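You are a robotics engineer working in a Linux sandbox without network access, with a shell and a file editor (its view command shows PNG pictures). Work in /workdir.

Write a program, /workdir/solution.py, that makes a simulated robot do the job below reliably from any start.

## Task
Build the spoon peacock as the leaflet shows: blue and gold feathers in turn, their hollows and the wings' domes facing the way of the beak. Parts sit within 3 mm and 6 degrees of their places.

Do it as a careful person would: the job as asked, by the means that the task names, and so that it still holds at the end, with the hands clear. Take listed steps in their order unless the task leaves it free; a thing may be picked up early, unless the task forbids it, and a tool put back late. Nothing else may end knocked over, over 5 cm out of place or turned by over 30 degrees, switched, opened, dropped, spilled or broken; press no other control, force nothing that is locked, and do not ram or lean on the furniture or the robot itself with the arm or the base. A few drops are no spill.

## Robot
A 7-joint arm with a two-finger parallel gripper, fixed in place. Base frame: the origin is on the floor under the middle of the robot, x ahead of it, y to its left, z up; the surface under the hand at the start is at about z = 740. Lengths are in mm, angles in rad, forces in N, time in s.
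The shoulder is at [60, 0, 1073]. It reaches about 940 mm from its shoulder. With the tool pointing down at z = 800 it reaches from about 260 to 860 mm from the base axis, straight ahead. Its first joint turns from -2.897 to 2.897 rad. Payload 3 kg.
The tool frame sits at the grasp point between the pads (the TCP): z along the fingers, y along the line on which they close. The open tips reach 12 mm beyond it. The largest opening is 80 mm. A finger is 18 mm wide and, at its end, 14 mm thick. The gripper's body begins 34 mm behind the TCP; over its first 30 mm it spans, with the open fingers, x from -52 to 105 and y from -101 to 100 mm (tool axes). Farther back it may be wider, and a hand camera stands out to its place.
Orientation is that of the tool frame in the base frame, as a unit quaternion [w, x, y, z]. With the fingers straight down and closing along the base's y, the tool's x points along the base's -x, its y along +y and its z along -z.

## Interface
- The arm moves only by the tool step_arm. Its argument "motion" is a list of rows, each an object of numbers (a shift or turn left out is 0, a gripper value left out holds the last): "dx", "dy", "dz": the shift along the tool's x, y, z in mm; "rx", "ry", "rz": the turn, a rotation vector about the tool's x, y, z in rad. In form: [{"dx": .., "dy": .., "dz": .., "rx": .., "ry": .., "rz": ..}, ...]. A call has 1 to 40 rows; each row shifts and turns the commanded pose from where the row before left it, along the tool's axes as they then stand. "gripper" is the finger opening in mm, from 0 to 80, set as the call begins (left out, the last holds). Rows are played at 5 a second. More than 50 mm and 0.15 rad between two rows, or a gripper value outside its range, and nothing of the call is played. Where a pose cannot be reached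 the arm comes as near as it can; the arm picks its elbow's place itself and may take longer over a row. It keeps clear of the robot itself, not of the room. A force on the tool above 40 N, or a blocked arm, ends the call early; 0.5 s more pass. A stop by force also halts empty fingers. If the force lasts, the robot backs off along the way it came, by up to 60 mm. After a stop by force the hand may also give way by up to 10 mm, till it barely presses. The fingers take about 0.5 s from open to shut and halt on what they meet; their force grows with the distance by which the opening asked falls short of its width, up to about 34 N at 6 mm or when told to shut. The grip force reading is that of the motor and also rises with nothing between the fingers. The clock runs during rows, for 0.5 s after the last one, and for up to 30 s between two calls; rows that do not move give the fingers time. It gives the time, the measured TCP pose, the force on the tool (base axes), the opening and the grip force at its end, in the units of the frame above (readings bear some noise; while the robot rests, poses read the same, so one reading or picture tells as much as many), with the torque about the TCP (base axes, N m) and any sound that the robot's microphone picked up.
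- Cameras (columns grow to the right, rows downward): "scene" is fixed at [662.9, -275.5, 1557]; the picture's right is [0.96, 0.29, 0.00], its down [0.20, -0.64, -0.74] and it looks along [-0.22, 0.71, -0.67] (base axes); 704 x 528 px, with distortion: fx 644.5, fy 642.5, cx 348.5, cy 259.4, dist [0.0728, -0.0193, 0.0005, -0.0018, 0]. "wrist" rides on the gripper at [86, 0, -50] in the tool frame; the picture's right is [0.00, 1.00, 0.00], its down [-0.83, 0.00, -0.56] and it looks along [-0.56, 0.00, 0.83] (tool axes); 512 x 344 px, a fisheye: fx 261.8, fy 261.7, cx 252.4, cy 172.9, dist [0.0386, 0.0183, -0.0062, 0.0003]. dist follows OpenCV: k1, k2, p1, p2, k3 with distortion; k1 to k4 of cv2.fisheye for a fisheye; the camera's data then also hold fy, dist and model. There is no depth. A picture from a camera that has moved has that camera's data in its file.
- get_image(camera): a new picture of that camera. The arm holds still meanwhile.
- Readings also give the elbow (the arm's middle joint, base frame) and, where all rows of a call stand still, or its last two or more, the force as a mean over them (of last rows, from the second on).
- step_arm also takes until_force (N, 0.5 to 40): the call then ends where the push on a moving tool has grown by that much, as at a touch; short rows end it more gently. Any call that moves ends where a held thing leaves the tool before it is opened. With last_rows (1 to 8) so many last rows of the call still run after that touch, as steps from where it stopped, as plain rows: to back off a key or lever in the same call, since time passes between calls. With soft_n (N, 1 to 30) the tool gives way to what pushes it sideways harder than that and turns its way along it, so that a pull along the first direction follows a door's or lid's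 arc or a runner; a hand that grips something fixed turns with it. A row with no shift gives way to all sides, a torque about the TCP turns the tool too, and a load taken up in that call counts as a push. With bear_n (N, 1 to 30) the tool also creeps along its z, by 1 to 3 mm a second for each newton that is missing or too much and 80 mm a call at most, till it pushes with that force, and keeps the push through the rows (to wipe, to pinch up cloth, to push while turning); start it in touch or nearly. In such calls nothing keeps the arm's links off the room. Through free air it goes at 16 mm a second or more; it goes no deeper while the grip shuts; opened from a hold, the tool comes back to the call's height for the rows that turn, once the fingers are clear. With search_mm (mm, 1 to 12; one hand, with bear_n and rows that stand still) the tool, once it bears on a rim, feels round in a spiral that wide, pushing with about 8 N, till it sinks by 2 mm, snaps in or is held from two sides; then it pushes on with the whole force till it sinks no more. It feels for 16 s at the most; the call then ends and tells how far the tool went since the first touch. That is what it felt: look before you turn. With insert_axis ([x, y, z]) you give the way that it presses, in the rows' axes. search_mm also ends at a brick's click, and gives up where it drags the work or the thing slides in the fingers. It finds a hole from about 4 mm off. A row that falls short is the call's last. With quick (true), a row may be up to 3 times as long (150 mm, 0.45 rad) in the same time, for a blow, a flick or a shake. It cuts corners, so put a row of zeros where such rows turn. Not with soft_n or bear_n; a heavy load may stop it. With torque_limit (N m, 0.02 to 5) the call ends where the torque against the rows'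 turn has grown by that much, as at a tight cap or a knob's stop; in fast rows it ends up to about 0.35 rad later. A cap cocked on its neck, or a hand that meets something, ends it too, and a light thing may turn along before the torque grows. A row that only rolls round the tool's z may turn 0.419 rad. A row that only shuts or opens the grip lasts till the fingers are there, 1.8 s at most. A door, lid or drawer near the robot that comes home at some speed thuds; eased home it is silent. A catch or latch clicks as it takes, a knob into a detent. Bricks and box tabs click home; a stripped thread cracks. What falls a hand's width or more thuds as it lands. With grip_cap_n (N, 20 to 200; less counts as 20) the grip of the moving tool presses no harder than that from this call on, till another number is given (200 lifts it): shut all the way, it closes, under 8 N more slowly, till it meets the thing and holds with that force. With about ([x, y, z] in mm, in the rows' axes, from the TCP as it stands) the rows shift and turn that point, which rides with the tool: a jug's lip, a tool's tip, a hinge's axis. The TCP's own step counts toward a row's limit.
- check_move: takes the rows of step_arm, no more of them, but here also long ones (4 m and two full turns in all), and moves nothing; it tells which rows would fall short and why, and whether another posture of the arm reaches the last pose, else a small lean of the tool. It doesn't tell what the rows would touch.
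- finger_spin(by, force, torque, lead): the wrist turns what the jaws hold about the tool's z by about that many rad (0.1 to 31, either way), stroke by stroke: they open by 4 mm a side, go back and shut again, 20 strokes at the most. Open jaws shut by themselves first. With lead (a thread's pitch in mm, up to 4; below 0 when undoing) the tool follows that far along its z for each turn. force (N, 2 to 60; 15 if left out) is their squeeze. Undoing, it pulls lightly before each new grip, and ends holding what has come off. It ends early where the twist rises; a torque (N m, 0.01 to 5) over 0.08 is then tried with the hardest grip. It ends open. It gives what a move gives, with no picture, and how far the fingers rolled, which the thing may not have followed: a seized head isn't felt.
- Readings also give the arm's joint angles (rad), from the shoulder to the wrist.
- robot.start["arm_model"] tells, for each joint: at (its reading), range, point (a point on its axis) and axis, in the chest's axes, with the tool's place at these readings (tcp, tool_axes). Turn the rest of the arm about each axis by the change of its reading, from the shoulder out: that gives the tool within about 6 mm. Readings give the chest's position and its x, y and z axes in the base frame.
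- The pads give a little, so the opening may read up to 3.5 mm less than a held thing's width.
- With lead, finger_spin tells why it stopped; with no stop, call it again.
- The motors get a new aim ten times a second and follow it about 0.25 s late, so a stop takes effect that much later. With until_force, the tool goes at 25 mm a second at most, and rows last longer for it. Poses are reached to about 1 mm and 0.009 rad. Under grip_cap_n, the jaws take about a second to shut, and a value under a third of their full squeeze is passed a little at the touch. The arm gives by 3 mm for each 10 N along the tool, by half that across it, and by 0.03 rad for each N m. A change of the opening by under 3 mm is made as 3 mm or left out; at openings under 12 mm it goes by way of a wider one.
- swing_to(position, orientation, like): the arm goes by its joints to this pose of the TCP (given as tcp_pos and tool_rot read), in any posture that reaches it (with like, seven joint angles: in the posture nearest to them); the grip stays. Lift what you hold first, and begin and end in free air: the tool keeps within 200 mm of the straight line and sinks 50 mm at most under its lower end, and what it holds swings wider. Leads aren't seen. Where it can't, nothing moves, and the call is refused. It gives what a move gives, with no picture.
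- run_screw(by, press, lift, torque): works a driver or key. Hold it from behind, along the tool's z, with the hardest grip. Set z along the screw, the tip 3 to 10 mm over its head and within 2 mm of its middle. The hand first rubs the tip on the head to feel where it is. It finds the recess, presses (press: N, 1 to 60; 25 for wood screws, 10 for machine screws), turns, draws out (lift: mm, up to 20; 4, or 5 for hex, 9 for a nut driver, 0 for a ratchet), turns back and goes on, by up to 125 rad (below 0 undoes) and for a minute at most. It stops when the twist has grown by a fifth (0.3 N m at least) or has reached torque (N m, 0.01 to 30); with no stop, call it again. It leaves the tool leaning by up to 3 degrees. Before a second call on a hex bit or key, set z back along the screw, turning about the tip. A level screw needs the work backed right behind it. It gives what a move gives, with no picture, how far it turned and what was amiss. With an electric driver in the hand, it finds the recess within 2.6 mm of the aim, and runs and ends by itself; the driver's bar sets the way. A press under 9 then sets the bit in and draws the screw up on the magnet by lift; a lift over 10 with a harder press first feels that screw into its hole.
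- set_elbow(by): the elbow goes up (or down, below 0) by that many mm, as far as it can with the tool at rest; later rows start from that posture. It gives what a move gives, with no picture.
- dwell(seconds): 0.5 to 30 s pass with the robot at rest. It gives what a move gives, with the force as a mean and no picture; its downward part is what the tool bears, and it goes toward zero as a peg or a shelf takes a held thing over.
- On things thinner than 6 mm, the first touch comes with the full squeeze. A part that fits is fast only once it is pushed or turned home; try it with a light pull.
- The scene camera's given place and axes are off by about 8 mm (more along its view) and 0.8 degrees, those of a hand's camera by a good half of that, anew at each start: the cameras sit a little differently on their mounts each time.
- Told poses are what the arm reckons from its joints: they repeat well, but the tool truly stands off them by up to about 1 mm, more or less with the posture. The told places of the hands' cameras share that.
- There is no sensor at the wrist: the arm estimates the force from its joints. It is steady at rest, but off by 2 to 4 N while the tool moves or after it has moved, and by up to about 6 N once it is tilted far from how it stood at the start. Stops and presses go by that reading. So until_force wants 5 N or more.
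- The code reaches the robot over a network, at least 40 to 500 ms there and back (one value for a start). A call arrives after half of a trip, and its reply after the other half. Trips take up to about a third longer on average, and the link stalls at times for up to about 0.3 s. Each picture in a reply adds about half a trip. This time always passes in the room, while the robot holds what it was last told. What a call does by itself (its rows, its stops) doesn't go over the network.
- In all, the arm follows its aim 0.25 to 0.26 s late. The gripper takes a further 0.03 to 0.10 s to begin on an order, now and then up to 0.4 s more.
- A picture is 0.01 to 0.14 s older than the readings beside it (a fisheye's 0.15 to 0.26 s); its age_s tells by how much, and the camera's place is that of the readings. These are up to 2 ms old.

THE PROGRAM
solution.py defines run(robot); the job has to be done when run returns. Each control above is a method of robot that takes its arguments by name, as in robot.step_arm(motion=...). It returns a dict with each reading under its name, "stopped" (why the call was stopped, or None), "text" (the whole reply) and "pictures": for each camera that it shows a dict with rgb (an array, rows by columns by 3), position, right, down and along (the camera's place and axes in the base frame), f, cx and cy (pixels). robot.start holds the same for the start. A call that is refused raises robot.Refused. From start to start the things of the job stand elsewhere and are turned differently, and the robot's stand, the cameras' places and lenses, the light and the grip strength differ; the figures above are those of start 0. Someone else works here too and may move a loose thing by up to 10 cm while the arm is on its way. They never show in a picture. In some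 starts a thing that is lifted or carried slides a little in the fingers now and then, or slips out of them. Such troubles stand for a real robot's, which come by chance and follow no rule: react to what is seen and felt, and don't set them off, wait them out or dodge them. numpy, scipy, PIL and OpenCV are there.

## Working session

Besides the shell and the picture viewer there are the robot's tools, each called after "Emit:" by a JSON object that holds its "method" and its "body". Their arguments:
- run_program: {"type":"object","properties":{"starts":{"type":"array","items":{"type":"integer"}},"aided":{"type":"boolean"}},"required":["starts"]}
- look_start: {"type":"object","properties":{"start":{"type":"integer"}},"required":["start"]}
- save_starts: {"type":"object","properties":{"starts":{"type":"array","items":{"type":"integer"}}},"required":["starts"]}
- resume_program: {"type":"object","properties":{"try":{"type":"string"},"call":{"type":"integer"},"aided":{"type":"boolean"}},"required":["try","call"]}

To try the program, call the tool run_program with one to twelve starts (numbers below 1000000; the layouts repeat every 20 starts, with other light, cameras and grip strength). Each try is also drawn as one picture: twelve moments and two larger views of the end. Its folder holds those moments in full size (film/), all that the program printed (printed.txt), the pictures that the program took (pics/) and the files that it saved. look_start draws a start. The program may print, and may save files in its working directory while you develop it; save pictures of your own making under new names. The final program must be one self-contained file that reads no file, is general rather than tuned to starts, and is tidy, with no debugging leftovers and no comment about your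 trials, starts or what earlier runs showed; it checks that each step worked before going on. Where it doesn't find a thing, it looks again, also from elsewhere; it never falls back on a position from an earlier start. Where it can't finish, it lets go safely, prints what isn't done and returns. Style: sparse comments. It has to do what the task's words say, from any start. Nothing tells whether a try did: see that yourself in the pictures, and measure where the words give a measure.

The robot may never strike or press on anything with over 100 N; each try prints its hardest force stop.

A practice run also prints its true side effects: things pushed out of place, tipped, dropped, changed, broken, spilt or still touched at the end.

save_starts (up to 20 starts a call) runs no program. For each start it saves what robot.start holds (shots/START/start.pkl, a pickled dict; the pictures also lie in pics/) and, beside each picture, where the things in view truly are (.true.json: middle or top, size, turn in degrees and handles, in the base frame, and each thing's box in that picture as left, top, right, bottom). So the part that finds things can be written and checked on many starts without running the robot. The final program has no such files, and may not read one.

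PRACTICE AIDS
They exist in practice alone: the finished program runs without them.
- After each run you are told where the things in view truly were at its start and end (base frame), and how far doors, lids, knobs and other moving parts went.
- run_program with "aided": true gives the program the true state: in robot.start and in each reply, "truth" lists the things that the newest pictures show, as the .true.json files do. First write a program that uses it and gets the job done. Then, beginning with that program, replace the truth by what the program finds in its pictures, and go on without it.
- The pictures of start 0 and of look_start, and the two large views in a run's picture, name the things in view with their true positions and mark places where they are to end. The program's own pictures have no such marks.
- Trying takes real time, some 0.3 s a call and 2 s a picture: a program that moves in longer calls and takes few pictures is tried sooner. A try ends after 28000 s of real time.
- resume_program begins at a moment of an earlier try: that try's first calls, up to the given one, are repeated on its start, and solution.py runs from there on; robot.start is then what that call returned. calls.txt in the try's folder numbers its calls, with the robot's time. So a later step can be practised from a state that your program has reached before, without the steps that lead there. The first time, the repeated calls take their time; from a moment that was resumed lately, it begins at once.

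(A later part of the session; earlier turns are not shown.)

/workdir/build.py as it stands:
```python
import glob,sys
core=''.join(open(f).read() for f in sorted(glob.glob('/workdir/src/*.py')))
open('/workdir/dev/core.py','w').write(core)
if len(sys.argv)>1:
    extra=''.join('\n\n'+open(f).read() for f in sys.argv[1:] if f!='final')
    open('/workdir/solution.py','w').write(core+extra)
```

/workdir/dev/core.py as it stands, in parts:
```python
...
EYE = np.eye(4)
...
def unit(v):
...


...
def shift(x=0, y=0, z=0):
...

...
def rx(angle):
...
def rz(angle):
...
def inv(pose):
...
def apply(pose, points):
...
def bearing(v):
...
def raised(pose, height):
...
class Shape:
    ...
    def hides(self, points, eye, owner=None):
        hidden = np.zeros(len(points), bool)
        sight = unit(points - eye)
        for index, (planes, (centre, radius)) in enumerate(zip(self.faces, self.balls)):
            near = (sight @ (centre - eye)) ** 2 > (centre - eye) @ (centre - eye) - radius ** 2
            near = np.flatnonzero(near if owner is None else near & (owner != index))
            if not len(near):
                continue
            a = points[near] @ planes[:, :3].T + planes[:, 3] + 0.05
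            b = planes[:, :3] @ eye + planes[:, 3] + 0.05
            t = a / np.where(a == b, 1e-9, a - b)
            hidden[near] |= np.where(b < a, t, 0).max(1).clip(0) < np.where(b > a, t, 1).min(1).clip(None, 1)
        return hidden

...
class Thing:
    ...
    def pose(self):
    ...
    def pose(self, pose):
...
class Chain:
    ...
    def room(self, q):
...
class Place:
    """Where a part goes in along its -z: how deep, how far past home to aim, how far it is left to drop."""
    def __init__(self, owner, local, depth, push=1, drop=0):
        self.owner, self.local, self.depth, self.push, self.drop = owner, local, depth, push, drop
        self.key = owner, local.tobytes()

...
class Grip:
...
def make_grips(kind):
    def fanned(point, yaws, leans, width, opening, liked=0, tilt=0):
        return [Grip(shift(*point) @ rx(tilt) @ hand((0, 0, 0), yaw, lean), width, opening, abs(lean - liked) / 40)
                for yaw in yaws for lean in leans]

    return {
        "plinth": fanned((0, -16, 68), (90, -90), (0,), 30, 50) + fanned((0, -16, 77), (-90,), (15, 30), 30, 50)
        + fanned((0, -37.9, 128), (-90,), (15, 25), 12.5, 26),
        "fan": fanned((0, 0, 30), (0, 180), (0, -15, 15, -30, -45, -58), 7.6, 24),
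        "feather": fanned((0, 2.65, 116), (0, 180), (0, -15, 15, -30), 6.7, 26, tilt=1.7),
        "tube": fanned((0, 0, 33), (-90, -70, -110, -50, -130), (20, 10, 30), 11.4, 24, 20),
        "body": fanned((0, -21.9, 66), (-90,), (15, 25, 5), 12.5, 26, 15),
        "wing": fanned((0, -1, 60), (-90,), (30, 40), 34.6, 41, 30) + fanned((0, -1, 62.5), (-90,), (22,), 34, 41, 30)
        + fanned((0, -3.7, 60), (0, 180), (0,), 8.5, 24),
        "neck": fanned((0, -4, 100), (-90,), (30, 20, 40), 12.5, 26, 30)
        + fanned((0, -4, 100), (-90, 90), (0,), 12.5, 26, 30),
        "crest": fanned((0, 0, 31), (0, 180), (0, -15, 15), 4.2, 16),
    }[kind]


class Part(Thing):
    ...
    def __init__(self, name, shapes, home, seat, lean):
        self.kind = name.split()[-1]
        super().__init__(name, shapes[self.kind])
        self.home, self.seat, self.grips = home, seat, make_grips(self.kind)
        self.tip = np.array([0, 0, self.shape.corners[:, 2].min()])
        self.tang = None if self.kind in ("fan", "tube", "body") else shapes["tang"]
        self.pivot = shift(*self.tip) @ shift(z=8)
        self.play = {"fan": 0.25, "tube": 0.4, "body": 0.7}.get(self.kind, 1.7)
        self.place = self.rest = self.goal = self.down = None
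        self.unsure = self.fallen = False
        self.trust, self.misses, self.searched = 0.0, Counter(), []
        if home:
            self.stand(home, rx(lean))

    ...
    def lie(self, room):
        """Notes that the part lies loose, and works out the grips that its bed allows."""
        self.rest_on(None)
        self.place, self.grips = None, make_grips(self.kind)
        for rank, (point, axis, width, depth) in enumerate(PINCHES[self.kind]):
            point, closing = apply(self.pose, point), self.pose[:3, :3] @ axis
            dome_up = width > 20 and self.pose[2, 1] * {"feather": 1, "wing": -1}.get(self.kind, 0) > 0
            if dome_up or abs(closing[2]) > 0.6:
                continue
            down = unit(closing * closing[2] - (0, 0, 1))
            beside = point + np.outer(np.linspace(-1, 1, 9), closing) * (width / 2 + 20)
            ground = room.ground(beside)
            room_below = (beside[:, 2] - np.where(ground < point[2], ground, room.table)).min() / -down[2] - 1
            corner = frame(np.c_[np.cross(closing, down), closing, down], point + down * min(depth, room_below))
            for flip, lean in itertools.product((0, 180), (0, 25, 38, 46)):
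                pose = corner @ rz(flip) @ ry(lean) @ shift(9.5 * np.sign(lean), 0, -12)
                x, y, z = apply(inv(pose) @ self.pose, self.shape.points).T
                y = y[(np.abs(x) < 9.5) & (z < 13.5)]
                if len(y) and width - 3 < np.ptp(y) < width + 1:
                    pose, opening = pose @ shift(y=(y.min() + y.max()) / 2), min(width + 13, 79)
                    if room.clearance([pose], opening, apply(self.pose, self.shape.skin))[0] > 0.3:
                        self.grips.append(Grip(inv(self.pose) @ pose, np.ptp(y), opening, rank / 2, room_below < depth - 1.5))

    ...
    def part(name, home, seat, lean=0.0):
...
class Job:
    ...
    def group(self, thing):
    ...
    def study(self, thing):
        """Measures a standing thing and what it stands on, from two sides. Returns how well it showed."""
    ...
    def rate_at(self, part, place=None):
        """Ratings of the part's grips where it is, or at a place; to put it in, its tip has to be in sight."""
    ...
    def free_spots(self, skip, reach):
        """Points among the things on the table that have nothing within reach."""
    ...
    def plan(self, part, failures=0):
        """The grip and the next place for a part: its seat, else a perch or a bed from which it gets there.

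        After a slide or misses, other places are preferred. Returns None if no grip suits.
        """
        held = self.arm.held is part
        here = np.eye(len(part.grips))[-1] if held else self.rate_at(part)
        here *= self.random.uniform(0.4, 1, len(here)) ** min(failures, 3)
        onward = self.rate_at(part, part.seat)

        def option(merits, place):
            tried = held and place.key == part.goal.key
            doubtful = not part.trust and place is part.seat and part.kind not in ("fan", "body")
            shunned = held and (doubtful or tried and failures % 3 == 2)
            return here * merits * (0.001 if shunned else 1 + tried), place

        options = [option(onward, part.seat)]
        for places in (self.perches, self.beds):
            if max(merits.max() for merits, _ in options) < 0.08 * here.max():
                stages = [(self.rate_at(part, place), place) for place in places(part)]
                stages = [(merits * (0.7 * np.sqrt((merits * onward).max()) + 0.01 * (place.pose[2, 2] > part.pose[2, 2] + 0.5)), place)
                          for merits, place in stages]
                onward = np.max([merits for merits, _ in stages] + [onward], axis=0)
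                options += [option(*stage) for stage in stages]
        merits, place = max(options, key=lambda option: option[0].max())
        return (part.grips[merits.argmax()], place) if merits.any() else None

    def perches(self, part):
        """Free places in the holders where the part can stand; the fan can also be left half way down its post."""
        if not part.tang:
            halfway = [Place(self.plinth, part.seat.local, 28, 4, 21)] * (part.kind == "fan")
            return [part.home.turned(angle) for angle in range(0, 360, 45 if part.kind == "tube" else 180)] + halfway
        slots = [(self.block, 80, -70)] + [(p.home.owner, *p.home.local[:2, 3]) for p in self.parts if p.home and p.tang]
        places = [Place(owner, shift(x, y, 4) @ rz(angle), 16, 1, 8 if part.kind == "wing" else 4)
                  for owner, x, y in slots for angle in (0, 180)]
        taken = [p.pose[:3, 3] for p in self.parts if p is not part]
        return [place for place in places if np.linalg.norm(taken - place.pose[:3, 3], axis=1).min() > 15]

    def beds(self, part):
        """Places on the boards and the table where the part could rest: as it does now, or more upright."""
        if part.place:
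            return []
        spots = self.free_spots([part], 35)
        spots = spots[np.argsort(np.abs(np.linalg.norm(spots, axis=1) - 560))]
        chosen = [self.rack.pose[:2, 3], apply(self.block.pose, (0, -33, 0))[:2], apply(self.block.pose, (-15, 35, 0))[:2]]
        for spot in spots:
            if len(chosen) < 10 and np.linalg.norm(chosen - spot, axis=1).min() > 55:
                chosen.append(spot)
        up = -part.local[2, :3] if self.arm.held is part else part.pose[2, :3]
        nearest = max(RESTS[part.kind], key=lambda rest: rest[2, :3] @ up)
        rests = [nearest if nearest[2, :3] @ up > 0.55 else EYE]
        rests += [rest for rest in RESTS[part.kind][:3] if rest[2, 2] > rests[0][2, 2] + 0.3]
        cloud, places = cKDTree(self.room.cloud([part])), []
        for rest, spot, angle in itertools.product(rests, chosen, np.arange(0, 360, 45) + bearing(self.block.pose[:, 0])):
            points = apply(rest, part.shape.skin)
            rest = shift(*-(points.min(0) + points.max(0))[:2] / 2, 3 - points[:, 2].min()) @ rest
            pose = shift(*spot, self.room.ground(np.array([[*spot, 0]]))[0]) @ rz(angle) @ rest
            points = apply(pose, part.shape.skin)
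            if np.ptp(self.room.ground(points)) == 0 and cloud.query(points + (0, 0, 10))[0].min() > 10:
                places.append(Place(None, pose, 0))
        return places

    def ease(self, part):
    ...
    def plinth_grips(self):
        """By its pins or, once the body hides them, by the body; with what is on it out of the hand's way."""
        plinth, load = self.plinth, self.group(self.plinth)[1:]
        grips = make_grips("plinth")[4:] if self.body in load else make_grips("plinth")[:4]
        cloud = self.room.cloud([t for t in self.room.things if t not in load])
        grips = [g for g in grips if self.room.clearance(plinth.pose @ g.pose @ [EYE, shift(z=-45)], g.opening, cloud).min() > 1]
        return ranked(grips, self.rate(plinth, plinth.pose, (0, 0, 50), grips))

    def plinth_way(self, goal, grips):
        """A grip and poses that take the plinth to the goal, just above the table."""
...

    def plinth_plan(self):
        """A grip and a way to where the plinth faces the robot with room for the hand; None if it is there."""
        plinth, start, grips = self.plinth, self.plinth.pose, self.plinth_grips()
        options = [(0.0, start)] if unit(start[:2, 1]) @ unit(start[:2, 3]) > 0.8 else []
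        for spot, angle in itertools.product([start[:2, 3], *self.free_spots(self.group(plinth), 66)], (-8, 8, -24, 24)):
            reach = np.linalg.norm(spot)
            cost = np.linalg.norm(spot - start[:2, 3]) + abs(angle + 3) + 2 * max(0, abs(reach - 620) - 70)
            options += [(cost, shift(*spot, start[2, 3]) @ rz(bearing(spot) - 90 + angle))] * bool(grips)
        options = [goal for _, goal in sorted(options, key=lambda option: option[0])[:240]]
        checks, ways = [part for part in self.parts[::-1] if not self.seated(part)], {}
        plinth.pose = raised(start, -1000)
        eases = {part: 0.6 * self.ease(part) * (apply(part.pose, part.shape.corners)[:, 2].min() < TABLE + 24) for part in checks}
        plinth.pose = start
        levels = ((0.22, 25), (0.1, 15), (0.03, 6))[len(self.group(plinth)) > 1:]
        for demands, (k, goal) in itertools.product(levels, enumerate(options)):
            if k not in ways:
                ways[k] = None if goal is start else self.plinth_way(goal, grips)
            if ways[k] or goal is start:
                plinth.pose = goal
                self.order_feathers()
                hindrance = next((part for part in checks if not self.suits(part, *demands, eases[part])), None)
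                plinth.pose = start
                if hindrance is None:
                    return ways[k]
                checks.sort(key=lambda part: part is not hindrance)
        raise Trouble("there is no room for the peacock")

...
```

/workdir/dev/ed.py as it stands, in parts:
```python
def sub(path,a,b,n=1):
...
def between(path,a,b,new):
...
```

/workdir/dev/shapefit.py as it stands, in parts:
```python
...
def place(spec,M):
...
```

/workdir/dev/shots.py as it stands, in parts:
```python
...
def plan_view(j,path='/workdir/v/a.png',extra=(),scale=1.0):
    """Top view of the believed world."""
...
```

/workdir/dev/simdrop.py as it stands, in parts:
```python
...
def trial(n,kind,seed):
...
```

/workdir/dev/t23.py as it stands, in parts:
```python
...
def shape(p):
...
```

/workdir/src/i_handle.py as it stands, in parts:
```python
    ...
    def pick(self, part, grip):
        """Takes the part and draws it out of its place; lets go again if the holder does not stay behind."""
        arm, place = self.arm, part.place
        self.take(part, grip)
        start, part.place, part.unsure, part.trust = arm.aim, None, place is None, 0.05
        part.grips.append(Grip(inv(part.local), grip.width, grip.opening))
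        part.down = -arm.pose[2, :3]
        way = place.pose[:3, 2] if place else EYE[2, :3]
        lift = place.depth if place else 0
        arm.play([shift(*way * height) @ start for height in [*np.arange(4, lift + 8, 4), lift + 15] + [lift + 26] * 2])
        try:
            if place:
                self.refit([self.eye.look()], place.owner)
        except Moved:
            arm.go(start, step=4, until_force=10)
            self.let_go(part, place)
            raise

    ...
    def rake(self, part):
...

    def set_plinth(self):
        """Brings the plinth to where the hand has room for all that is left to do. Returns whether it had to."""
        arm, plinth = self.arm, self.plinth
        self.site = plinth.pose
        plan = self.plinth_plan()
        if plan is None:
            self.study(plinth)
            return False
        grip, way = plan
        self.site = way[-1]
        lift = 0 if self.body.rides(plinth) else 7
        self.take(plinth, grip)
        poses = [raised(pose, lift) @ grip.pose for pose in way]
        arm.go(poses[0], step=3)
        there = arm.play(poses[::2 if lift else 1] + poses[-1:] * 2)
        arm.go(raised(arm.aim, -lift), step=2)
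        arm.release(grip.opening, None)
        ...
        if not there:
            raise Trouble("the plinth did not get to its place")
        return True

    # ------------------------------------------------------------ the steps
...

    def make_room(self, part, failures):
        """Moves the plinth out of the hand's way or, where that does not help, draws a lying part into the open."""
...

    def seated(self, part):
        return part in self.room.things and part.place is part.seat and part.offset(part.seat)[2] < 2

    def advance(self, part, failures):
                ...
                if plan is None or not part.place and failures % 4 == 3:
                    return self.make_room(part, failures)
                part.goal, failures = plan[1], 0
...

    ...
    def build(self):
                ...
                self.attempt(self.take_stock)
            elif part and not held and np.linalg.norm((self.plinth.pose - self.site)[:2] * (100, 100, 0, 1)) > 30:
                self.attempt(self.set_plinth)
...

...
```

```bash
cd /workdir; cat dev/why.py dev/t55.py dev/simdrop.py dev/sim.py dev/shots.py dev/dbg.py dev/run2.py
```

```text
"""Why is there no plan: python why.py RUN k name"""
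from shots import *
import sys,time
np.set_printoptions(precision=2,suppress=True,linewidth=200)
def load(run,k,name):
    r=Run(run); j=restore(r,k)
    c=[p for p in j.parts if name in p.name and p in j.room.things and p.parent is None]
    part=c[0]; part.lie(j.room); j.order_feathers(); return r,j,part
def explain(j,part,place,gs):
    pose=part.pose if place is None else place.pose@shift(z=place.drop); cloud=j.room.cloud([part])
    for k in gs:
        g=part.grips[k]; T=pose@g.pose; q,room=j.arm.chain.postures(np.array([T,T@shift(z=-45)]))
        s=unit(apply(inv(g.pose@j.eye.mount),part.tip))
        print(f'  {k} w{g.width:.0f} lean{np.degrees(np.arccos(-T[2,2])):.0f} gap',j.room.clearance([T,T@shift(z=-45)],g.opening,cloud),'arm',j.room.clearance([T],g.opening,cloud,j.arm.chain.balls(q[:1])),'room',room,'sight %.2f'%s[1])
if __name__=='__main__':
    r,j,part=load(sys.argv[1],int(sys.argv[2]),sys.argv[3]); n=len(make_grips(part.kind)); plan_view(j)
    print('up',part.pose[2,:3],'here',j.rate_at(part)); explain(j,part,None,[k for k in range(n,len(part.grips)) if len(part.grips)<45 or k%2])
    if len(sys.argv)>4:
        pl=j.perches(part)[int(sys.argv[4])]; print('perch',j.rate_at(part,pl)); explain(j,part,pl,[k for k in range(n,len(part.grips)) if len(part.grips)<45 or k%2])
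    t0=time.time(); p=j.plan(part); print(p and (part.grips.index(p[0]),untwist(p[1].local)),time.time()-t0)
from why import *
r,j,part=load(sys.argv[1],int(sys.argv[2]),sys.argv[3])
print('seat',j.rate_at(part,part.seat))
print('perch',np.max([j.rate_at(part,p) for p in j.perches(part)],0))
B=j.beds(part); print(len(B)); 
for up in (0,1):
    b=[p for p in B if (p.pose[2,2]>.9)==up]; print('beds',up,len(b),np.max([j.rate_at(part,p) for p in b],0) if b else '')
plan_view(j)
from sim import *
import io,contextlib
def trial(n,kind,seed):
    rnd=np.random.default_rng(seed); j=make(n); w=world(n)
    if n not in cache:
        with contextlib.redirect_stdout(io.StringIO()): j.attempt(j.set_plinth); j.attempt(j.park,j.neck); j.take_stock()
        cache[n]=(j.plinth.pose,j.neck.pose)
    j=make(n); j.survey(); j.plinth.pose,j.neck.pose=cache[n]; j.neck.lie(j.room); j.room.things.append(j.neck); j.stale=False; j.eye.doubt=0; j.order_feathers()
    part=rnd.choice([p for p in j.parts if p.kind==kind])
    for p in j.parts[:j.parts.index(part)]: p.stand(p.seat)
    a,b=part.pose[:2,3],part.seat.pose[:2,3]; j.room.things.remove(part); cloud=cKDTree(j.room.cloud()); part.rest_on(None)
    while True:
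        spot=a+(b-a)*rnd.uniform()+rnd.normal(size=2)*55
        pose=shift(*spot,760)@rz(rnd.uniform(0,360))@RESTS[kind][rnd.integers(len(RESTS[kind]))]@shift(*-part.shape.middle)
        pose=j.room.settled(part.shape,pose,36); pts=apply(pose,part.shape.skin)
        if cloud.query(pts+(0,0,8))[0].min()>5 and j.room.outside(spot)<40 and (apply(inv(j.leaflet.pose),pts)[:,1].max()<0): break
    part.pose=pose; j.row.clear(); failures=0
    with contextlib.redirect_stdout(io.StringIO()):
        for k in range(12):
            if j.seated(part): break
            held=j.arm.held; worked=j.attempt(j.advance,part,failures); failures=0 if worked else 1 if j.arm.held is not held else failures+1
    row=[x for k,x in enumerate(j.row) if not k or x!=j.row[k-1]]
    return j,part,pose,row
cache={}
if __name__=='__main__':
  for n in map(int,sys.argv[3:]):
    for kind in sys.argv[1].split(','):
        seed=n*100+int(sys.argv[2]); j,part,pose,row=trial(n,kind,seed+len(kind))
        c=apply(pose,part.shape.middle)
        print(n,kind[:2],'ok ' if j.seated(part) else 'BAD',apply(inv(j.plinth.pose),c).round().astype(int),*row[:9],flush=True)
"""Offline kinematic stand-in: perfect eye, min-norm arm."""
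from t9 import *
import traceback, collections
class Fake:
    def __init__(s):
        s.start=start; s.chain=Chain(start); s.q=np.array(start['joint angles']); s.open=80.; s.t=0.; s.width=0; s.calls=0
        s.cmd=s.chain.forward(s.q[None])[0][0]; s.short=0; s.gap=(99,''); s.job=None
    def read(s,text=''):
        P=s.cmd; x,y,z,w=Rotation.from_matrix(P[:3,:3]).as_quat()
        return {'time':s.t,'tcp_pos':P[:3,3].tolist(),'tool_rot':[w,x,y,z],'force':[0,0,0],'opening':s.open,'joint angles':s.q.tolist(),'stopped':None,'text':text}
    def step_arm(s,motion,gripper=None,until_force=None):
        s.calls+=1; s.t+=0.8+0.2*len(motion); assert 1<=len(motion)<=40
        if gripper is not None: assert 0<=gripper<=80; s.open=max(gripper,s.width if gripper==0 else 0)
        a=s.job.arm; cloud=s.job.room.cloud(a.carried()); load=a.load()
        for r in motion:
            d=np.array([r[k] for k in ('dx','dy','dz')]); w=np.array([r[k] for k in ('rx','ry','rz')])
            assert np.linalg.norm(d)<=50 and np.linalg.norm(w)<=0.15,(d,w)
            goal=s.cmd@shift(*d)@turn(w); L=line(s.cmd,goal,10,3); q=s.chain.follow(s.q,np.array(L+[goal]*4))
            if q is None or np.linalg.norm((s.chain.forward(q[-1:])[0][0]-goal)[:3,3])>3:
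                s.short+=1; s.log('SHORT',s.q); return s.read('out of reach')
            s.q,s.cmd=q[-1],goal
            if s.watch:
                g=s.job.room.clearance([goal],s.open,cloud,s.chain.balls(q[-1:]),load)[0]
                if g<s.gap[0]: s.gap=(g,s.doing)
        return s.read()
    def set_elbow(s,by):
        s.calls+=1; s.t+=1; s.q=s.chain.solve(s.cmd[None],s.q)[0][0]; return s.read()
def make(n,verbose=False):
    w=world(n); rb=Fake(); rb.start=dict(start,**{k:v for k,v in rb.read().items()}); j=Job(rb); rb.job=j; rb.watch=False; rb.doing=''; j.rb=rb
    j.row=[]; rb.log=lambda *x:(j.row.append(x[0]),verbose and print(*x))
    j.true={}; j.looks=0
    def look(): j.looks+=1; p=R(); p.rgb=start['pictures']['wrist']['rgb']; p.lens=start['pictures']['wrist']; return p
    j.eye.look=look; j.eye.score=lambda *x:0.9; j.eye.fit=lambda P,sl,*a,**k:[0.9]*len(sl)
    def survey():
        j.surveys+=1; j.sweep(((520,-24,(-45,-15,15,45)),(700,-10,(-32,0,32))))
        if j.plinth not in j.room.things:
            for t,u in zip((j.block,j.rack,j.plinth,j.leaflet),(w.block,w.rack,w.plinth,w.leaflet)): t.pose=u.pose; j.room.things+=j.group(t)
            j.neck.pose=w.neck.pose; j.calibrate()
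            j.room.stakes=[c for b in (j.block,j.rack,j.plinth) for c in apply(b.pose,b.shape.corners[:8])]+list(apply(j.leaflet.pose,[(-210,0,0),(210,0,0)]))
        return []
    j.survey=survey
    def find(part,pictures):
        part.pose=j.true.pop(part,part.pose); j.look_at(apply(part.pose,part.shape.middle),200,((0,-30),(50,-10),(-50,-10))); part.lie(j.room); j.room.things.append(part)
    j.find=find
    take=j.take
    def take2(t,g):
        rb.width=g.width-.5; rb.doing=t.name; j.row.append(t.name.split()[-1][:2]+(str(t.grips.index(g)) if hasattr(t,'grips') else '')); take(t,g)
    j.take=take2
    travel=j.arm.travel
    def travel2(g):
        rb.watch=True
        try: travel(g)
        finally: rb.watch=False
    j.arm.travel=travel2
    rake=j.rake
    def rake2(p): j.row.append('RAKE'); rb.width=0; rake(p); p.pose=j.room.settled(p.shape,p.pose,20)
    j.rake=rake2
    lg=j.let_go
    def let_go(p,pl):
        if pl is not p.seat: j.row[-1]+='>'+(pl.owner.name[0] if pl.owner else 'T')
        lg(p,pl)
    j.let_go=let_go
    attempt=j.attempt
    def attempt2(step,*x,**k):
        def step2(*x):
            try: step(*x)
            except Trouble as e:
                j.row.append('!'+str(e)[:22]+'@'+[f.name for f in traceback.extract_tb(e.__traceback__) if f.name not in('g','step2','travel','travel2','find','__init__')][-1]+'!'); raise
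        return attempt(step2,*x,**k)
    j.attempt=attempt2
    return j
if __name__=='__main__':
    import io,contextlib
    for n in map(int,sys.argv[1:]):
        j=make(n); t0=time.time()
        with contextlib.redirect_stdout(io.StringIO()): j.build(); j.finish()
        P=j.plinth.pose
        print(n,'seated',sum(j.seated(p) for p in j.parts),f'r{np.hypot(*P[:2,3]):.0f} mv{np.linalg.norm((P-W[n]["plinth"])[:2,3]):.0f} t{j.rb.t:.0f} c{j.rb.calls} p{j.looks} cpu{time.time()-t0:.0f} gap {j.rb.gap[0]:.1f} {j.rb.gap[1]} |',*j.row,flush=True)
from fake import *
import glob
class Run:
    def __init__(s,n):
        d=glob.glob(f'/workdir/runs/{n}*')[0]; f=open(d+'/shots.pkl','rb'); s.start=pickle.load(f); s.shots=[]
        while True:
            try: s.shots.append(pickle.load(f))
            except EOFError: break
        s.room,s.arm,s.eye=setup(s.start)
    def pic(s,k):
        p=s.shots[k]; P=Picture(p['data'],p['tool'],p['opening']); P.n=k; return P
    def scene(s,k):
        p=s.shots[k]; s.arm.reading=p['read']; s.eye.mount=p['mount']; s.room.things[:]=[]
        for n,P,held in p['things']:
            t=Thing(n,S[n.split()[-1]],None,P)
            if held: t.rest_on(s.arm); s.held=t
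            s.room.things.append(t)
    def get(s,n,at=None):
        at=s.arm.pose[:3,3] if at is None else at
        return min([t for t in s.room.things if n in t.name],key=lambda t:np.linalg.norm(apply(t.pose,t.shape.corners.mean(0))-at))
def crop(eye,p,things,centre,half=45,k=4,gain=1.3):
    im=draw(eye,p,things,k,gain); u,v=(p.project(apply(inv(p.tool@eye.mount),centre))*k).astype(int)
    im=cv2.copyMakeBorder(im,*[half*k*2]*4,cv2.BORDER_CONSTANT); u+=half*k*2; v+=half*k*2
    return im[v-half*k:v+half*k,u-half*k:u+half*k]
def comp(r,k,n=3):
    d=dict(r.shots[k]['data']); d['rgb']=np.max([r.shots[k+i]['data']['rgb'] for i in range(n)],axis=0); return Picture(d,r.shots[k]['tool'],r.shots[k]['opening'])
def restore(r,k):
    """Job with the things as they were believed to be at picture k."""
    rb=R(); rb.start=r.start; j=Job(rb); p=r.shots[k]; j.arm.reading=p['read']; j.arm.aim=j.arm.pose; j.eye.mount=p['mount']; j.eye.doubt=0
    pool=[j.block,j.rack,j.plinth,j.leaflet]+list(j.parts)
    for n,P,held in p['things']:
        t=next(t for t in pool if t.name==n); pool.remove(t); t.parent=None; t.local=P; j.room.things.append(t)
        if held: t.rest_on(j.arm); j.arm.held=t
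    j.room.stakes=[c for b in (j.block,j.rack,j.plinth) for c in apply(b.pose,b.shape.corners[:8])]+list(apply(j.leaflet.pose,[(-210,0,0),(210,0,0)]))
    for t in j.parts:
        if t.parent is None and t.place is not None and t in j.room.things:
            for pl in [q.seat for q in j.parts if q.kind==t.kind]+j.perches(j.neck)+[q.home for q in j.parts if q.home]+[t.place]:
                if np.linalg.norm((pl.pose-t.pose)[:3,3])<5 and pl.pose[:3,0]@t.pose[:3,0]>0: t.place=pl; t.rest_on(pl.owner); t.rest=t.local; break
    return j
def plan_view(j,path='/workdir/v/a.png',extra=(),scale=1.0):
    """Top view of the believed world."""
    pts=[apply(t.pose,t.shape.skin) for t in j.room.things]; allp=np.vstack(pts); lo=allp.min(0)-40; hi=allp.max(0)+40
    im=np.full((int((hi[0]-lo[0])*scale),int((hi[1]-lo[1])*scale),3),255,np.uint8)
    for P,c in [(p,None) for p in pts]+[(np.atleast_2d(e),(0,0,255)) for e in extra]:
        for p in P[np.argsort(P[:,2])]:
            h=np.clip((p[2]-740)/200,0,1); cv2.circle(im,(int((hi[1]-p[1])*scale),int((hi[0]-p[0])*scale)),1,c or (int(200*(1-h)),int(150*h+40),int(255*h*.5)),-1)
    cv2.imwrite(path,im); return im
import pickle, time, traceback, zlib, builtins
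np.set_printoptions(precision=1,suppress=True,linewidth=220)
def rig(robot):
    j=Job(robot); a=j.arm; log=open('log.txt','w'); out=open('shots.pkl','wb'); st=dict(n=0,calls=0,truth=[],t0=time.time())
    pickle.dump(robot.start,out)
    def say(*x): builtins.print(f"{a.reading['time']:6.1f} c{st['calls']}",*x,file=log,flush=True)
    j.say=say; j.st=st
    for name in ('step_arm','get_image','set_elbow','dwell','swing_to'):
        def mk(f,name):
            def g(**k):
                r=f(**k); st['calls']+=1
                if r.get('truth'): st['truth']=r['truth']
                if name=='step_arm':
                    odd=[l for l in r['text'].split('\n') if 'sound' in l or 'heard' in l or 'out of reach' in l]
                    if r['stopped'] or odd: say('   !',r['stopped'],str(odd)[:200],'F',r['force'],'open',r['opening'])
                return r
            return g
        setattr(robot,name,mk(getattr(robot,name),name))
    look=j.eye.look
    def look2():
        p=look(); p.n=st['n']; st['n']+=1
        pickle.dump(dict(data=p.lens,tool=p.tool,opening=p.opening,truth=st['truth'],mount=j.eye.mount,read={k:v for k,v in a.reading.items() if k!='pictures'},calls=st['calls'],
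            things=[(t.name,t.pose,t.rides(a)) for t in j.room.things]),out); out.flush(); return p
    j.eye.look=look2
    fit=j.eye.fit
    def fit2(pictures,slacks,*x,**k):
        b={t:t.local for t in slacks}; r=fit(pictures,slacks,*x,**k)
        if len(pictures)<5 and not st.get('mute'): say('   fit',[getattr(p,'n','c') for p in pictures],*[f'{t.name} {s:.2f} {untwist(inv(b[t])@t.local)}' for t,s in zip(slacks,r)])
        return r
    j.eye.fit=fit2
    push=j.push
    def push2(part,place):
        refit=j.refit
        def refit2(*x,**k):
            r=refit(*x,**k); say('     at',part.offset(place),'F',place.pose[:3,:3].T@a.force); return r
        j.refit=refit2
        try: return push(part,place)
        finally: del j.refit
    j.push=push2
    def truth(t):
        c=apply(t.pose,(t.shape.corners.min(0)+t.shape.corners.max(0))/2); T=[x for x in st['truth'] if t.name in x['name']]
        if not T: return ''
        x=min(T,key=lambda x:np.linalg.norm(c-x['centre'])); return f"truth {apply(inv(j.plinth.pose),x['centre'])} off {t.pose[:3,:3].T@(x['centre']-c)} tilt {x['tilt']} vs {np.degrees(np.arccos(t.pose[2,2].clip(-1,1))):.1f}"
    j.truth=truth
    def wrap(o,name,after=None):
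        f=getattr(o,name)
        def g(*x,**k):
            say(name,*[getattr(v,'name','') for v in x]); r=f(*x,**k)
            if after: after(r,*x)
            return r
        setattr(o,name,g)
    def state(p): return dict(parts=[(q.name,getattr(q.parent,'name',None),q.local) for q in j.parts])
    wrap(j,'survey'); wrap(j,'calibrate'); wrap(j,'find',lambda r,t,*x:say('  ',untwist(t.pose),truth(t)))
    wrap(j,'lay'); wrap(j,'press'); wrap(j,'withdraw'); wrap(j,'rake',lambda r,t:say('   raked to',t.pose[:3,3])); wrap(j,'unload'); wrap(j,'look_over')
    seize=a.seize
    def seize2(t,w):
        r=seize(t,w)
        if not r: say('   open',a.opening,'not',w)
        return r
    a.seize=seize2
    wrap(j,'set_plinth',lambda r:say('  ',untwist(j.plinth.pose)))
    wrap(j,'plan',lambda r,p,*x:say('   grip',p.grips.index(r[0]),'to',getattr(r[1].owner,'name',None),untwist(r[1].local)) if r else say('   grip none'))
    wrap(j,'take',lambda r,t,g:say('   open',a.opening,'err',untwist(t.local@g.pose),'q',np.array(a.reading['joint angles']),'F',a.force))
    wrap(j,'inspect',lambda r,p:say('  ',truth(p),'open',a.opening,'vs grip',untwist(p.local@st['grip'].pose)))
    creep=a.creep
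    def creep2(goals,point=(0,0,0),**k):
        go=a.go; tr=[]
        def go2(g,**kk):
            r=go(g,**kk); G=goals[min(len(tr),len(goals)-1)]; tr.append(G[:3,:3].T@(apply(G,point)-apply(a.pose,point))); return r
        a.go=go2
        try: r=creep(goals,point,**k)
        finally: del a.go
        say('   creep',*tr); return r
    a.creep=creep2
    def muted(name):
        f=getattr(j,name)
        def g(*x):
            st['mute']=1
            try: r=f(*x)
            finally: st['mute']=0
            say('   ',name,np.round(r,2)); return r
        setattr(j,name,g)
    muted('study'); muted('fit_held')
    fl=j.find_lying
    def fl2(p,spot):
        st['mute']=1; n=st['n']
        try: r=fl(p,spot)
        finally: st['mute']=0
        keep=p.pose; p.pose=r[1]; say('   lying',n,spot,round(r[0],2),r[1][2,:3],truth(p)); p.pose=keep; return r
    j.find_lying=fl2
    travel=a.travel
    def travel2(goal):
        try: travel(goal)
        except Trouble as e:
            pickle.dump(dict(goal=goal,aim=a.aim,read={k:v for k,v in a.reading.items() if k!='pictures'},mount=j.eye.mount,things=[(t.name,t.pose,t.rides(a)) for t in j.room.things]),open(f"route{st['calls']}.pkl",'wb')); raise
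        e=untwist(inv(a.aim)@a.pose)
        if np.linalg.norm(e[:3])>1.2: say('   drift',e)
    a.travel=travel2
    attempt=j.attempt
    def attempt2(step,*x,**k):
        def step2(*x):
            try: step(*x)
            except Trouble as e: say('TROUBLE',type(e).__name__,e,[f.name for f in traceback.extract_tb(e.__traceback__) if f.name not in('g','step2')],a.pose[:3,3]); raise
        return attempt(step2,*x,**k)
    j.attempt=attempt2
    take=j.take
    def take2(t,g): st['grip']=g; return take(t,g)
    j.take=take2
    wrap(j,'insert',lambda r,p,pl,m:say('  ',untwist(inv(pl.pose)@p.pose),'q',np.array(a.reading['joint angles']),'F',a.force))
    wrap(j,'study',lambda r,t:say('  ',t.offset(t.place) if getattr(t,'place',None) else '',truth(t)))
    seen=Counter()
    def quiet(*x):
        t=' '.join(map(str,x)); seen[t]+=1
        if seen[t]==1 and len(seen)<7 or t.startswith(('Not in','The pea','seated','Trace')): builtins.print(t[-330:])
    globals()['print']=quiet
    return j
def guarded(j,f):
    try: f()
    except Exception as e:
        j.say(traceback.format_exc()); print('Trace',traceback.format_exc()[-300:])
    print('seated',sum(j.seated(p) for p in j.parts),'real',round(time.time()-j.st['t0']),'pictures',j.st['n'])
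def inject(j, robot, chance):
    """Practice only: opens the fingers on the way, to try the recovery."""
    a=j.arm; rnd=np.random.default_rng(int(robot.start['pictures']['scene']['rgb'].sum())+SEED); st=dict(left=1e9,moving=False,n=Counter())
    pick=j.pick
    def pick2(p,g):
        st['left']=rnd.uniform(30,450) if rnd.uniform()<chance.get(p.kind,0.3)*0.4**st['n'][p] else 1e9
        return pick(p,g)
    j.pick=pick2
    travel=a.travel
    def travel2(g):
        st['moving']=True
        try: travel(g)
        finally: st['moving']=False
    a.travel=travel2
    play=a.play
    def play2(poses,**o):
        if st['moving'] and isinstance(a.held,Part) and st['left']<1e8:
            P=np.array([a.aim]+list(poses))[:,:3,3]; d=np.cumsum(np.linalg.norm(np.diff(P,axis=0),axis=1)); k=int(np.searchsorted(d,st['left']))
            st['left']-=d[-1]
            if k<len(poses):
                st['left']=1e9; st['n'][a.held]+=1
                if k: play(poses[:k])
                j.say('DROP',a.held.name,a.pose[:3,3],'rel',apply(inv(j.plinth.pose),a.pose[:3,3]))
                play([poses[k]]*2,gripper=float(min(80,a.opening+10))); a.grip(0)
                return False
        return play(poses,**o)
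    a.play=play2
    attempt=j.attempt; fails=Counter()
    def attempt2(step,*x,**k):
        r=attempt(step,*x,**k)
        p=next((p for p in j.parts if not j.seated(p)),None)
        fails[p]+=not r
        if j.losses>=3 or fails[p]>=14: j.losses=9
        return r
    j.attempt=attempt2
SEED=1
def run(robot):
    j=rig(robot); inject(j,robot,dict(fan=.3,feather=.22,tube=.3,body=.35,wing=.35,neck=.35,crest=.4))
    guarded(j,lambda:(j.build(),j.finish()))
```

```bash
cd /workdir; cp -r src src_029; cat dev/ed.py; for r in runs/028* runs/029*; do echo $r $(grep -c "grip none" $r/log.txt) $(grep -c "no room" $r/log.txt) $(grep -c "^.* rake" $r/log.txt); done; cat dev/all.sh dev/refind.py dev/lyings.py
```

```text
def sub(path,a,b,n=1):
    s=open(path).read(); assert s.count(a)>=1,(path,a); s=s.replace(a,b) if n==0 else s.replace(a,b,n); open(path,'w').write(s)
def between(path,a,b,new):
    s=open(path).read(); i=s.index(a); j=s.index(b,i) if b else len(s); open(path,'w').write(s[:i]+new+s[j:])
A,B,C,D,E,F,G,H,I=['/workdir/src/'+n+'.py' for n in 'a_geometry b_shapes c_arm d_eye e_survey f_parts g_job h_plan i_handle'.split()]
runs/028_start41 0 0 0
runs/028_start42 30 0 31
runs/028_start43 27 2 33
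runs/028_start46 2 0 14
runs/028_start47 22 0 26
runs/028_start49 1 0 4
runs/028_start52 11 5 6
runs/028_start53 0 0 0
runs/028_start54 29 0 58
runs/028_start55 7 0 15
runs/028_start56 1 0 2
runs/028_start57 3 0 12
runs/029_start60 4 0 6
runs/029_start61 27 0 46
runs/029_start62 13 0 4
runs/029_start63 29 0 54
runs/029_start64 29 0 58
runs/029_start65 0 0 0
runs/029_start66 6 0 12
runs/029_start67 12 0 14
runs/029_start68 14 0 16
runs/029_start69 31 0 62
runs/029_start70 0 0 0
runs/029_start71 5 0 10
cd /workdir; python build.py; cd dev; export OMP_NUM_THREADS=1 OPENBLAS_NUM_THREADS=1
(timeout 560 python $1 0 2 4 6 8 10 12 14 16 18 >a.txt 2>&1 & timeout 560 python $1 1 3 5 7 9 11 13 15 17 19 > b.txt 2>&1; wait); cat a.txt b.txt
"""Repeats close searches offline on recorded pictures."""
from shots import *
import pickle,sys,time
cases={(c[0],c[1]):c for c in pickle.load(open('lyings.pkl','rb'))}; runs={}
def redo(run,k):
    c=cases[(run,k)]
    if run not in runs: runs.clear(); runs[run]=Run(run)
    r=runs[run]; j=restore(r,k); ks=[k]+[i for i in (k+1,k+2) if (run,i) not in cases and i<len(r.shots)]; P=[r.pic(i) for i in ks]
    part=[p for p in j.parts if p.name==c[2] and p not in j.room.things][-1]; part.parent=None; part.place=None
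    j.look_at=lambda *x:P; t0=time.time(); merit,part.pose=j.find_lying(part,c[3])[:2]
    cen=apply(part.pose,(part.shape.corners.min(0)+part.shape.corners.max(0))/2)
    T=[x for i in ks for x in r.shots[i]['truth'] if part.name in x['name'] and 'block' not in x['name']]; x=min(T,key=lambda x:np.linalg.norm(cen-x['centre'])) if T else dict(centre=[0,0,0],tilt=0)
    return j,part,P,merit,x,f"{run[-2:]}:{k} {part.kind} {c[4]:.2f}->{merit:.2f} off {c[5]:.1f}->{np.linalg.norm(cen-x['centre']):.1f} {(part.pose[:3,:3].T@(x['centre']-cen)).round(1)} tilt {x['tilt']} vs {np.degrees(np.arccos(part.pose[2,2].clip(-1,1))):.0f} up {part.pose[2,:3].round(1)} t{time.time()-t0:.0f}"
if __name__=='__main__':
    ims=[]
    for a in sys.argv[1:]:
        s,k=a.split(':'); j,part,P,merit,x,text=redo((s if '_' in s else '028_start'+s),int(k)); print(text,flush=True)
        ims+=[label(crop(j.eye,p,[part],np.array(x['centre'],float),85,2,1.5),a) for p in P[:3:2]]
    sheet(ims,4,'../v/a.png')
import re,sys,glob,collections,numpy as np,pickle
T=collections.defaultdict(lambda:[[],[],[]]); cases=[]
for d in sorted(sum([glob.glob(f'/workdir/runs/{a}_*') for a in sys.argv[1:]],[])):
    part=None; giveup=False
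    for l in open(d+'/log.txt'):
        l=re.sub(r'\s+',' ',l)
        if 'GIVE UP' in l: giveup=True
        if m:=re.search(r' find (.*) ',l): part=m[1]
        if (m:=re.search(r'([\d.]+) c\d+ lying (\d+) \[(.*?)\] ([-\d.]+) \[.*?\] truth \[(.*?)\] off \[(.*?)\] tilt (\d+) vs ([\d.]+)',l)) and float(m[4])>0:
            off=np.linalg.norm(np.array(m[6].split(),float)); k=0 if off<3.5 else 1 if off<30 else 2
            cases.append((d.split('/')[-1],int(m[2]),part,np.array(m[3].split(),float),float(m[4]),off,giveup))
            if not giveup: T[part.split()[-1]][k].append((float(m[4]),d[-2:]+':'+m[2]))
for p,(a,b,c) in T.items():
    print(p,len(a),'right low:',*[f'{s}({w})' for s,w in sorted(a)[:5]],'| near:',*[f'{s}({w})' for s,w in sorted(b)[::-1][:14]],'| wrong high:',*[f'{s}({w})' for s,w in sorted(c)[::-1][:5]])
pickle.dump(cases,open('lyings.pkl','wb'))
```

```bash
cd /workdir; PYTHONPATH=dev python - <<'E'
from ed import *
# plinth grips
sub(F,'''fanned((0, -16, 68), (90, -90), (0,), 30, 50) + fanned((0, -16, 77), (-90,), (15, 30), 30, 50)
        + fanned(''','''fanned((0, -16, 68), (90, -90), (0,), 30, 50) + fanned((0, -16, 77), (90, -90), (0,), 30, 50)
        + fanned((0, -16, 77), (-90,), (15, 30), 30, 50) + fanned(''')
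sub(H,'''        grips = make_grips("plinth")[4:] if self.body in load else make_grips("plinth")[:4]
''','''        tubes = any(part.kind == "tube" for part in load)
        grips = make_grips("plinth")[6:] if self.body in load else make_grips("plinth")[2 * tubes:6]
''')
sub(H,'"""By its pins or, once the body hides them, by the body; with what is on it out of the hand\'s way."""',
 '"""By its pins, above any tubes, or else by the body; with what is on it out of the hand\'s way."""')
# places
sub(F,'self.key = owner, local.tobytes()','self.key = owner, *local[:3, 3].round(1)')
sub(F,'self.trust, self.misses, self.searched = 0.0, Counter(), []','self.trust, self.picks, self.snags, self.misses, self.searched = 0.0, 0, 0, Counter(), []')
# lying
sub(F,'''        self.place, self.grips = None, make_grips(self.kind)
        for rank,''','''        self.place, self.grips = None, make_grips(self.kind)
        if self.kind == "tube" and abs(self.pose[2, 2]) < 0.9:
            self.pose = self.pose @ rz(bearing(self.pose[2]) + 90)
        for rank,''')
sub(F,'''                continue
            down =''','''                continue
            if width > 40:
                closing = unit(closing * (1, 1, 0))
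            down =''')
sub(F,'if len(y) and width - 3 < np.ptp(y) < width + 1:','if len(y) and min(width - 3, 0.88 * width) < np.ptp(y) < width + 1:')
between(H,'        here *= self.random','        onward =','''        here *= self.random.uniform(0.4, 1, len(here)) ** min(failures + part.picks // 3, 3)
''')
between(H,'        options = [option(onward','        merits, place = max(options','''        def worth(merits, place):
            righter, turned = place.pose[2, 2] > part.pose[2, 2] + 0.5, place.pose[2, :3] @ part.pose[2, :3] < 0.8
            return merits * (0.7 * np.sqrt((merits * onward).max()) + 0.01 * righter + 0.002 * turned), place

        options, rated = [option(onward, part.seat)], []
        for places in (self.perches, self.beds, lambda part: []):
            if max(merits.max() for merits, _ in options) < 0.08 * here.max():
                rated += [(self.rate_at(part, place), place) for place in places(part)]
                stages = [worth(*stage) for stage in rated]
                onward = np.max([merits for merits, _ in stages] + [onward], axis=0)
                options += [option(*stage) for stage in stages]
''')
between(H,'    def perches','        slots =','''    def perches(self, part):
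        """Free places in the holders where the part can stand; for a tube or the fan also the seat, turned."""
        if not part.tang:
            seats = {"fan": [Place(self.plinth, part.seat.local, 28, 4, 21)], "tube": [part.seat], "body": []}[part.kind]
            return [place.turned(angle) for place in [part.home] + seats for angle in range(0, 360, 45 if part.kind == "tube" else 180)]
''')
sub(H,'''if rest[2, 2] > rests[0][2, 2] + 0.3]''','''if -0.3 < rest[2, :3] @ rests[0][2, :3] < 0.99 and not part.tang]''')
sub(H,'''as it does now, or more upright."""''','''as it does now, or on another side."""''')
between(H,'    def plinth_plan','        checks, ways','''    def sites(self, angles):
        """Poses for the plinth, turned by the angles from facing the robot; the handiest first."""
        start, options = self.plinth.pose, []
        for spot, angle in itertools.product([start[:2, 3], *self.free_spots(self.group(self.plinth), 66)], angles):
            cost = np.linalg.norm(spot - start[:2, 3]) + abs(angle + 3) + 2 * max(0, abs(np.linalg.norm(spot) - 620) - 70)
            options.append((cost, shift(*spot, start[2, 3]) @ rz(bearing(spot) - 90 + angle)))
        return [goal for _, goal in sorted(options, key=lambda option: option[0])[:240]]

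    def plinth_aside(self, part):
        """A grip and a way to where the plinth lets the hand get on with a lying part; None if that does not help."""
        def merit(pose):
            plinth.pose = pose
            merits = self.rate_at(part)
            if part.kind == "fan" and merits.any():
                merits *= np.max([self.rate_at(part, place) for place in self.perches(part)], axis=0)
            plinth.pose = start
            return np.sort(merits)[-2:].mean()

        plinth, start, grips = self.plinth, self.plinth.pose, self.plinth_grips()
        upon = np.abs(apply(inv(start) @ part.pose, part.shape.skin)[:, :2]).max(0, initial=0) < (0, 0)
        enough = 2 * merit(start) + 0.04
        if grips and not upon and (part.kind == "fan" or merit(raised(start, -1000)) > enough):
            ways = (self.plinth_way(goal, grips) for goal in self.sites((-8, 8, -35, 35, -70, 70)) if merit(goal) > enough)
            return next(filter(None, ways), None)

    def plinth_plan(self):
        """A grip and a way to where the plinth faces the robot with room for the hand; None if it is there."""
        plinth, start, grips = self.plinth, self.plinth.pose, self.plinth_grips()
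        options = [start] if unit(start[:2, 1]) @ unit(start[:2, 3]) > 0.8 else []
        options += self.sites((-8, 8, -24, 24)) if grips else []
''')
sub(H,'''        upon = np.abs(apply(inv(start) @ part.pose, part.shape.skin)[:, :2]).max(0, initial=0) < (0, 0)
''','''        upon = (np.abs(apply(inv(start) @ part.pose, part.shape.skin)[:, :2]) < (66, 51)).all(1).any()
''')
between(I,'    def set_plinth','        lift = 0 if','''    def set_plinth(self):
        """Brings the plinth to where the hand has room for all that is left to do."""
        self.site = self.plinth.pose
        plan = self.plinth_plan()
        if plan is None:
            return self.study(self.plinth)
        self.site = plan[1][-1]
        self.move_plinth(*plan)

    def move_plinth(self, grip, way):
        arm, plinth = self.arm, self.plinth
''')
sub(I,'''did not get to its place")
        return True
''','''did not get to its place")
''')
between(I,'    def make_room','    def seated','''    def make_room(self, part):
        """Moves the plinth out of the hand's way or, where that does not help, draws a lying part into the open."""
        if part.place:
            return self.set_plinth()
        part.snags += 1
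        plan = part.snags % 2 and self.plinth_aside(part)
        if plan:
            self.move_plinth(*plan)
            self.room.things.remove(part)
        else:
            self.rake(part)

''')
sub(I,'return self.make_room(part, failures)','return self.make_room(part)')
sub(I,'elif part and not held and np.linalg','elif part and part.place and np.linalg')
sub(I,'''        part.down = -arm.pose[2, :3]
''','''        part.down, part.picks = -arm.pose[2, :3], part.picks + 1
''')
E
grep -n "def make_room" -A16 src/i_handle.py
```

```text
234:    def make_room(self, part):
235-        """Moves the plinth out of the hand's way or, where that does not help, draws a lying part into the open."""
236-        if part.place:
237-            return self.set_plinth()
238-        part.snags += 1
239-        plan = part.snags % 2 and self.plinth_aside(part)
240-        if plan:
241-            self.move_plinth(*plan)
242-            self.room.things.remove(part)
243-        else:
244-            self.rake(part)
245-
246-    def seated(self, part):
247-        return part in self.room.things and part.place is part.seat and part.offset(part.seat)[2] < 2
248-
249-    def advance(self, part, failures):
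250-        """Takes the part one place further."""
```

```bash
cd /workdir; PYTHONPATH=dev python - <<'E'
from ed import *
sub(F,'''        if self.kind == "tube" and abs(self.pose[2, 2]) < 0.9:
            self.pose = self.pose @ rz(bearing(self.pose[2]) + 90)
''','''        if self.kind == "tube":  # Either end can be its top, and any side its front.
            lying, outward = abs(self.pose[2, 2]) < 0.9, self.pose[:3, 3] * (1, 1, 0)
            if lying and (outward @ self.pose[:3, 2] < 0) == (self.snags % 4 < 2):
                self.pose = self.pose @ shift(z=34) @ rx(180)
            self.pose = self.pose @ rz(bearing((EYE[2, :3] if lying else -outward) @ self.pose[:3, :3]) + 90)
''')
sub(I,'elif part and part.place and np.linalg','elif part and part.place and not held and np.linalg')
E
python build.py; cd dev; export OMP_NUM_THREADS=1 OPENBLAS_NUM_THREADS=1
(timeout 560 python simdrop.py fan,tube 1 0 2 4 6 8 10 12 14 16 18 >a.txt 2>&1 & timeout 560 python simdrop.py fan,tube 1 1 3 5 7 9 11 13 15 17 19 > b.txt 2>&1; wait); cat a.txt b.txt
```

```text
0 fa ok  [366 231  47] fa0
0 tu BAD [45 17 43] RAKE !the tube lies out of t@raking! RAKE !the tube lies out of t@raking! RAKE !the tube lies out of t@raking! RAKE !the tube lies out of t@raking! RAKE
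2 fa ok  [ 99 -74  17] RAKE pl fa17>p
2 tu ok  [137 -72  16] pl tu14>b tu3
4 fa ok  [188  72   6] pl fa17>p
4 tu ok  [ 199 -163   36] tu1
6 fa ok  [139  85  47] fa6
6 tu ok  [ 27 -37  33] RAKE tu15>p
8 fa ok  [-83  94  47] fa6
8 tu ok  [202 -69  26] RAKE tu15>T tu15>p
10 fa ok  [101   3  30] fa17>p
10 tu ok  [ -8 -49  33] tu19>T tu15>p
12 fa ok  [149  71  47] fa0
12 tu ok  [208  82  16] tu9>b tu6
14 fa ok  [143  51  47] fa0
14 tu BAD [77 25 28] RAKE !the tube lies out of t@raking! RAKE !the tube lies out of t@raking! RAKE !the tube lies out of t@raking! RAKE !the tube lies out of t@raking! RAKE
16 fa ok  [117  14  47] fa0
16 tu ok  [165 -42  16] tu1
18 fa ok  [160 -75  26] RAKE fa17>p
18 tu BAD [-9 97  6] RAKE !the tube lies out of t@raking! RAKE !the tube lies out of t@raking! RAKE !the tube lies out of t@raking! RAKE !the tube lies out of t@raking! RAKE
1 fa ok  [85 46 47] fa6
1 tu ok  [ 30 129  16] pl tu20>b tu5
3 fa ok  [ 63 128   6] RAKE pl fa16>p
3 tu ok  [118 -27  16] pl tu10>b tu5
5 fa ok  [199 131  47] fa0
5 tu ok  [  3 -90  16] tu6
7 fa ok  [ 90 135  47] fa0
7 tu BAD [209 202  26] RAKE !the tube lies out of t@raking! RAKE !the tube lies out of t@raking! RAKE !the tube lies out of t@raking! RAKE !the tube lies out of t@raking! RAKE
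9 fa ok  [557 112  67] fa7
9 tu ok  [142  -1  16] tu0
11 fa ok  [ 21 103  47] fa0
11 tu ok  [ 75 -83  16] pl tu6
13 fa ok  [-58  75  47] fa0
13 tu ok  [ 80 -26  16] RAKE tu6
15 fa ok  [-41 124  47] RAKE fa0
15 tu ok  [ 38 145  16] tu20>b tu1
17 fa ok  [ 79 100  47] fa0
17 tu ok  [331  24  36] tu1
19 fa ok  [129  68  18] RAKE fa18>p
19 tu ok  [179 -72  26] RAKE tu21
```

```bash
cd /workdir/dev; cat > t57.py <<'E'
from simdrop import *
from shots import plan_view
from why import explain
ims=[]
for a in sys.argv[1:]:
    n,kind,s=a.split(':'); n=int(n)
    j,part,pose,row=trial(n,kind,n*100+int(s)+len(kind)); print(a,row[:4])
    part.pose=pose; part.lie(j.room)
    if part not in j.room.things: j.room.things.append(part)
    print('here',j.rate_at(part).max(),'grips',len(j.plinth_grips()),'r',np.hypot(*pose[:2,3]).round(),'up',pose[2,:3])
    st=j.plinth.pose; j.plinth.pose=raised(st,-1000); print('free',j.ease(part)); j.plinth.pose=st
    im=plan_view(j,extra=[apply(pose,part.shape.skin)],scale=.8); ims.append(cv2.resize(im,(640,480)))
cv2.imwrite('../v/a.png',np.vstack([np.hstack((ims+ims[:1])[k:k+2]) for k in range(0,len(ims),2)]))
E
python t57.py 0:tube:1 14:tube:1 18:tube:1 7:tube:1
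```

```text
0:tube:1 ['RAKE', '!the tube lies out of t@raking!', 'RAKE', '!the tube lies out of t@raking!']
here 0.0 grips 1 r 568.0 up [ 0. -0.  1.]
free 1.0
14:tube:1 ['RAKE', '!the tube lies out of t@raking!', 'RAKE', '!the tube lies out of t@raking!']
here 0.0 grips 2 r 602.0 up [-0.08 -0.92 -0.37]
free 1.0
18:tube:1 ['RAKE', '!the tube lies out of t@raking!', 'RAKE', '!the tube lies out of t@raking!']
here 0.0 grips 2 r 698.0 up [-0.1  -0.99  0.  ]
free 0.0
7:tube:1 ['RAKE', '!the tube lies out of t@raking!', 'RAKE', '!the tube lies out of t@raking!']
here 0.0 grips 2 r 862.0 up [-0.02 -1.    0.  ]
free 0.0
```

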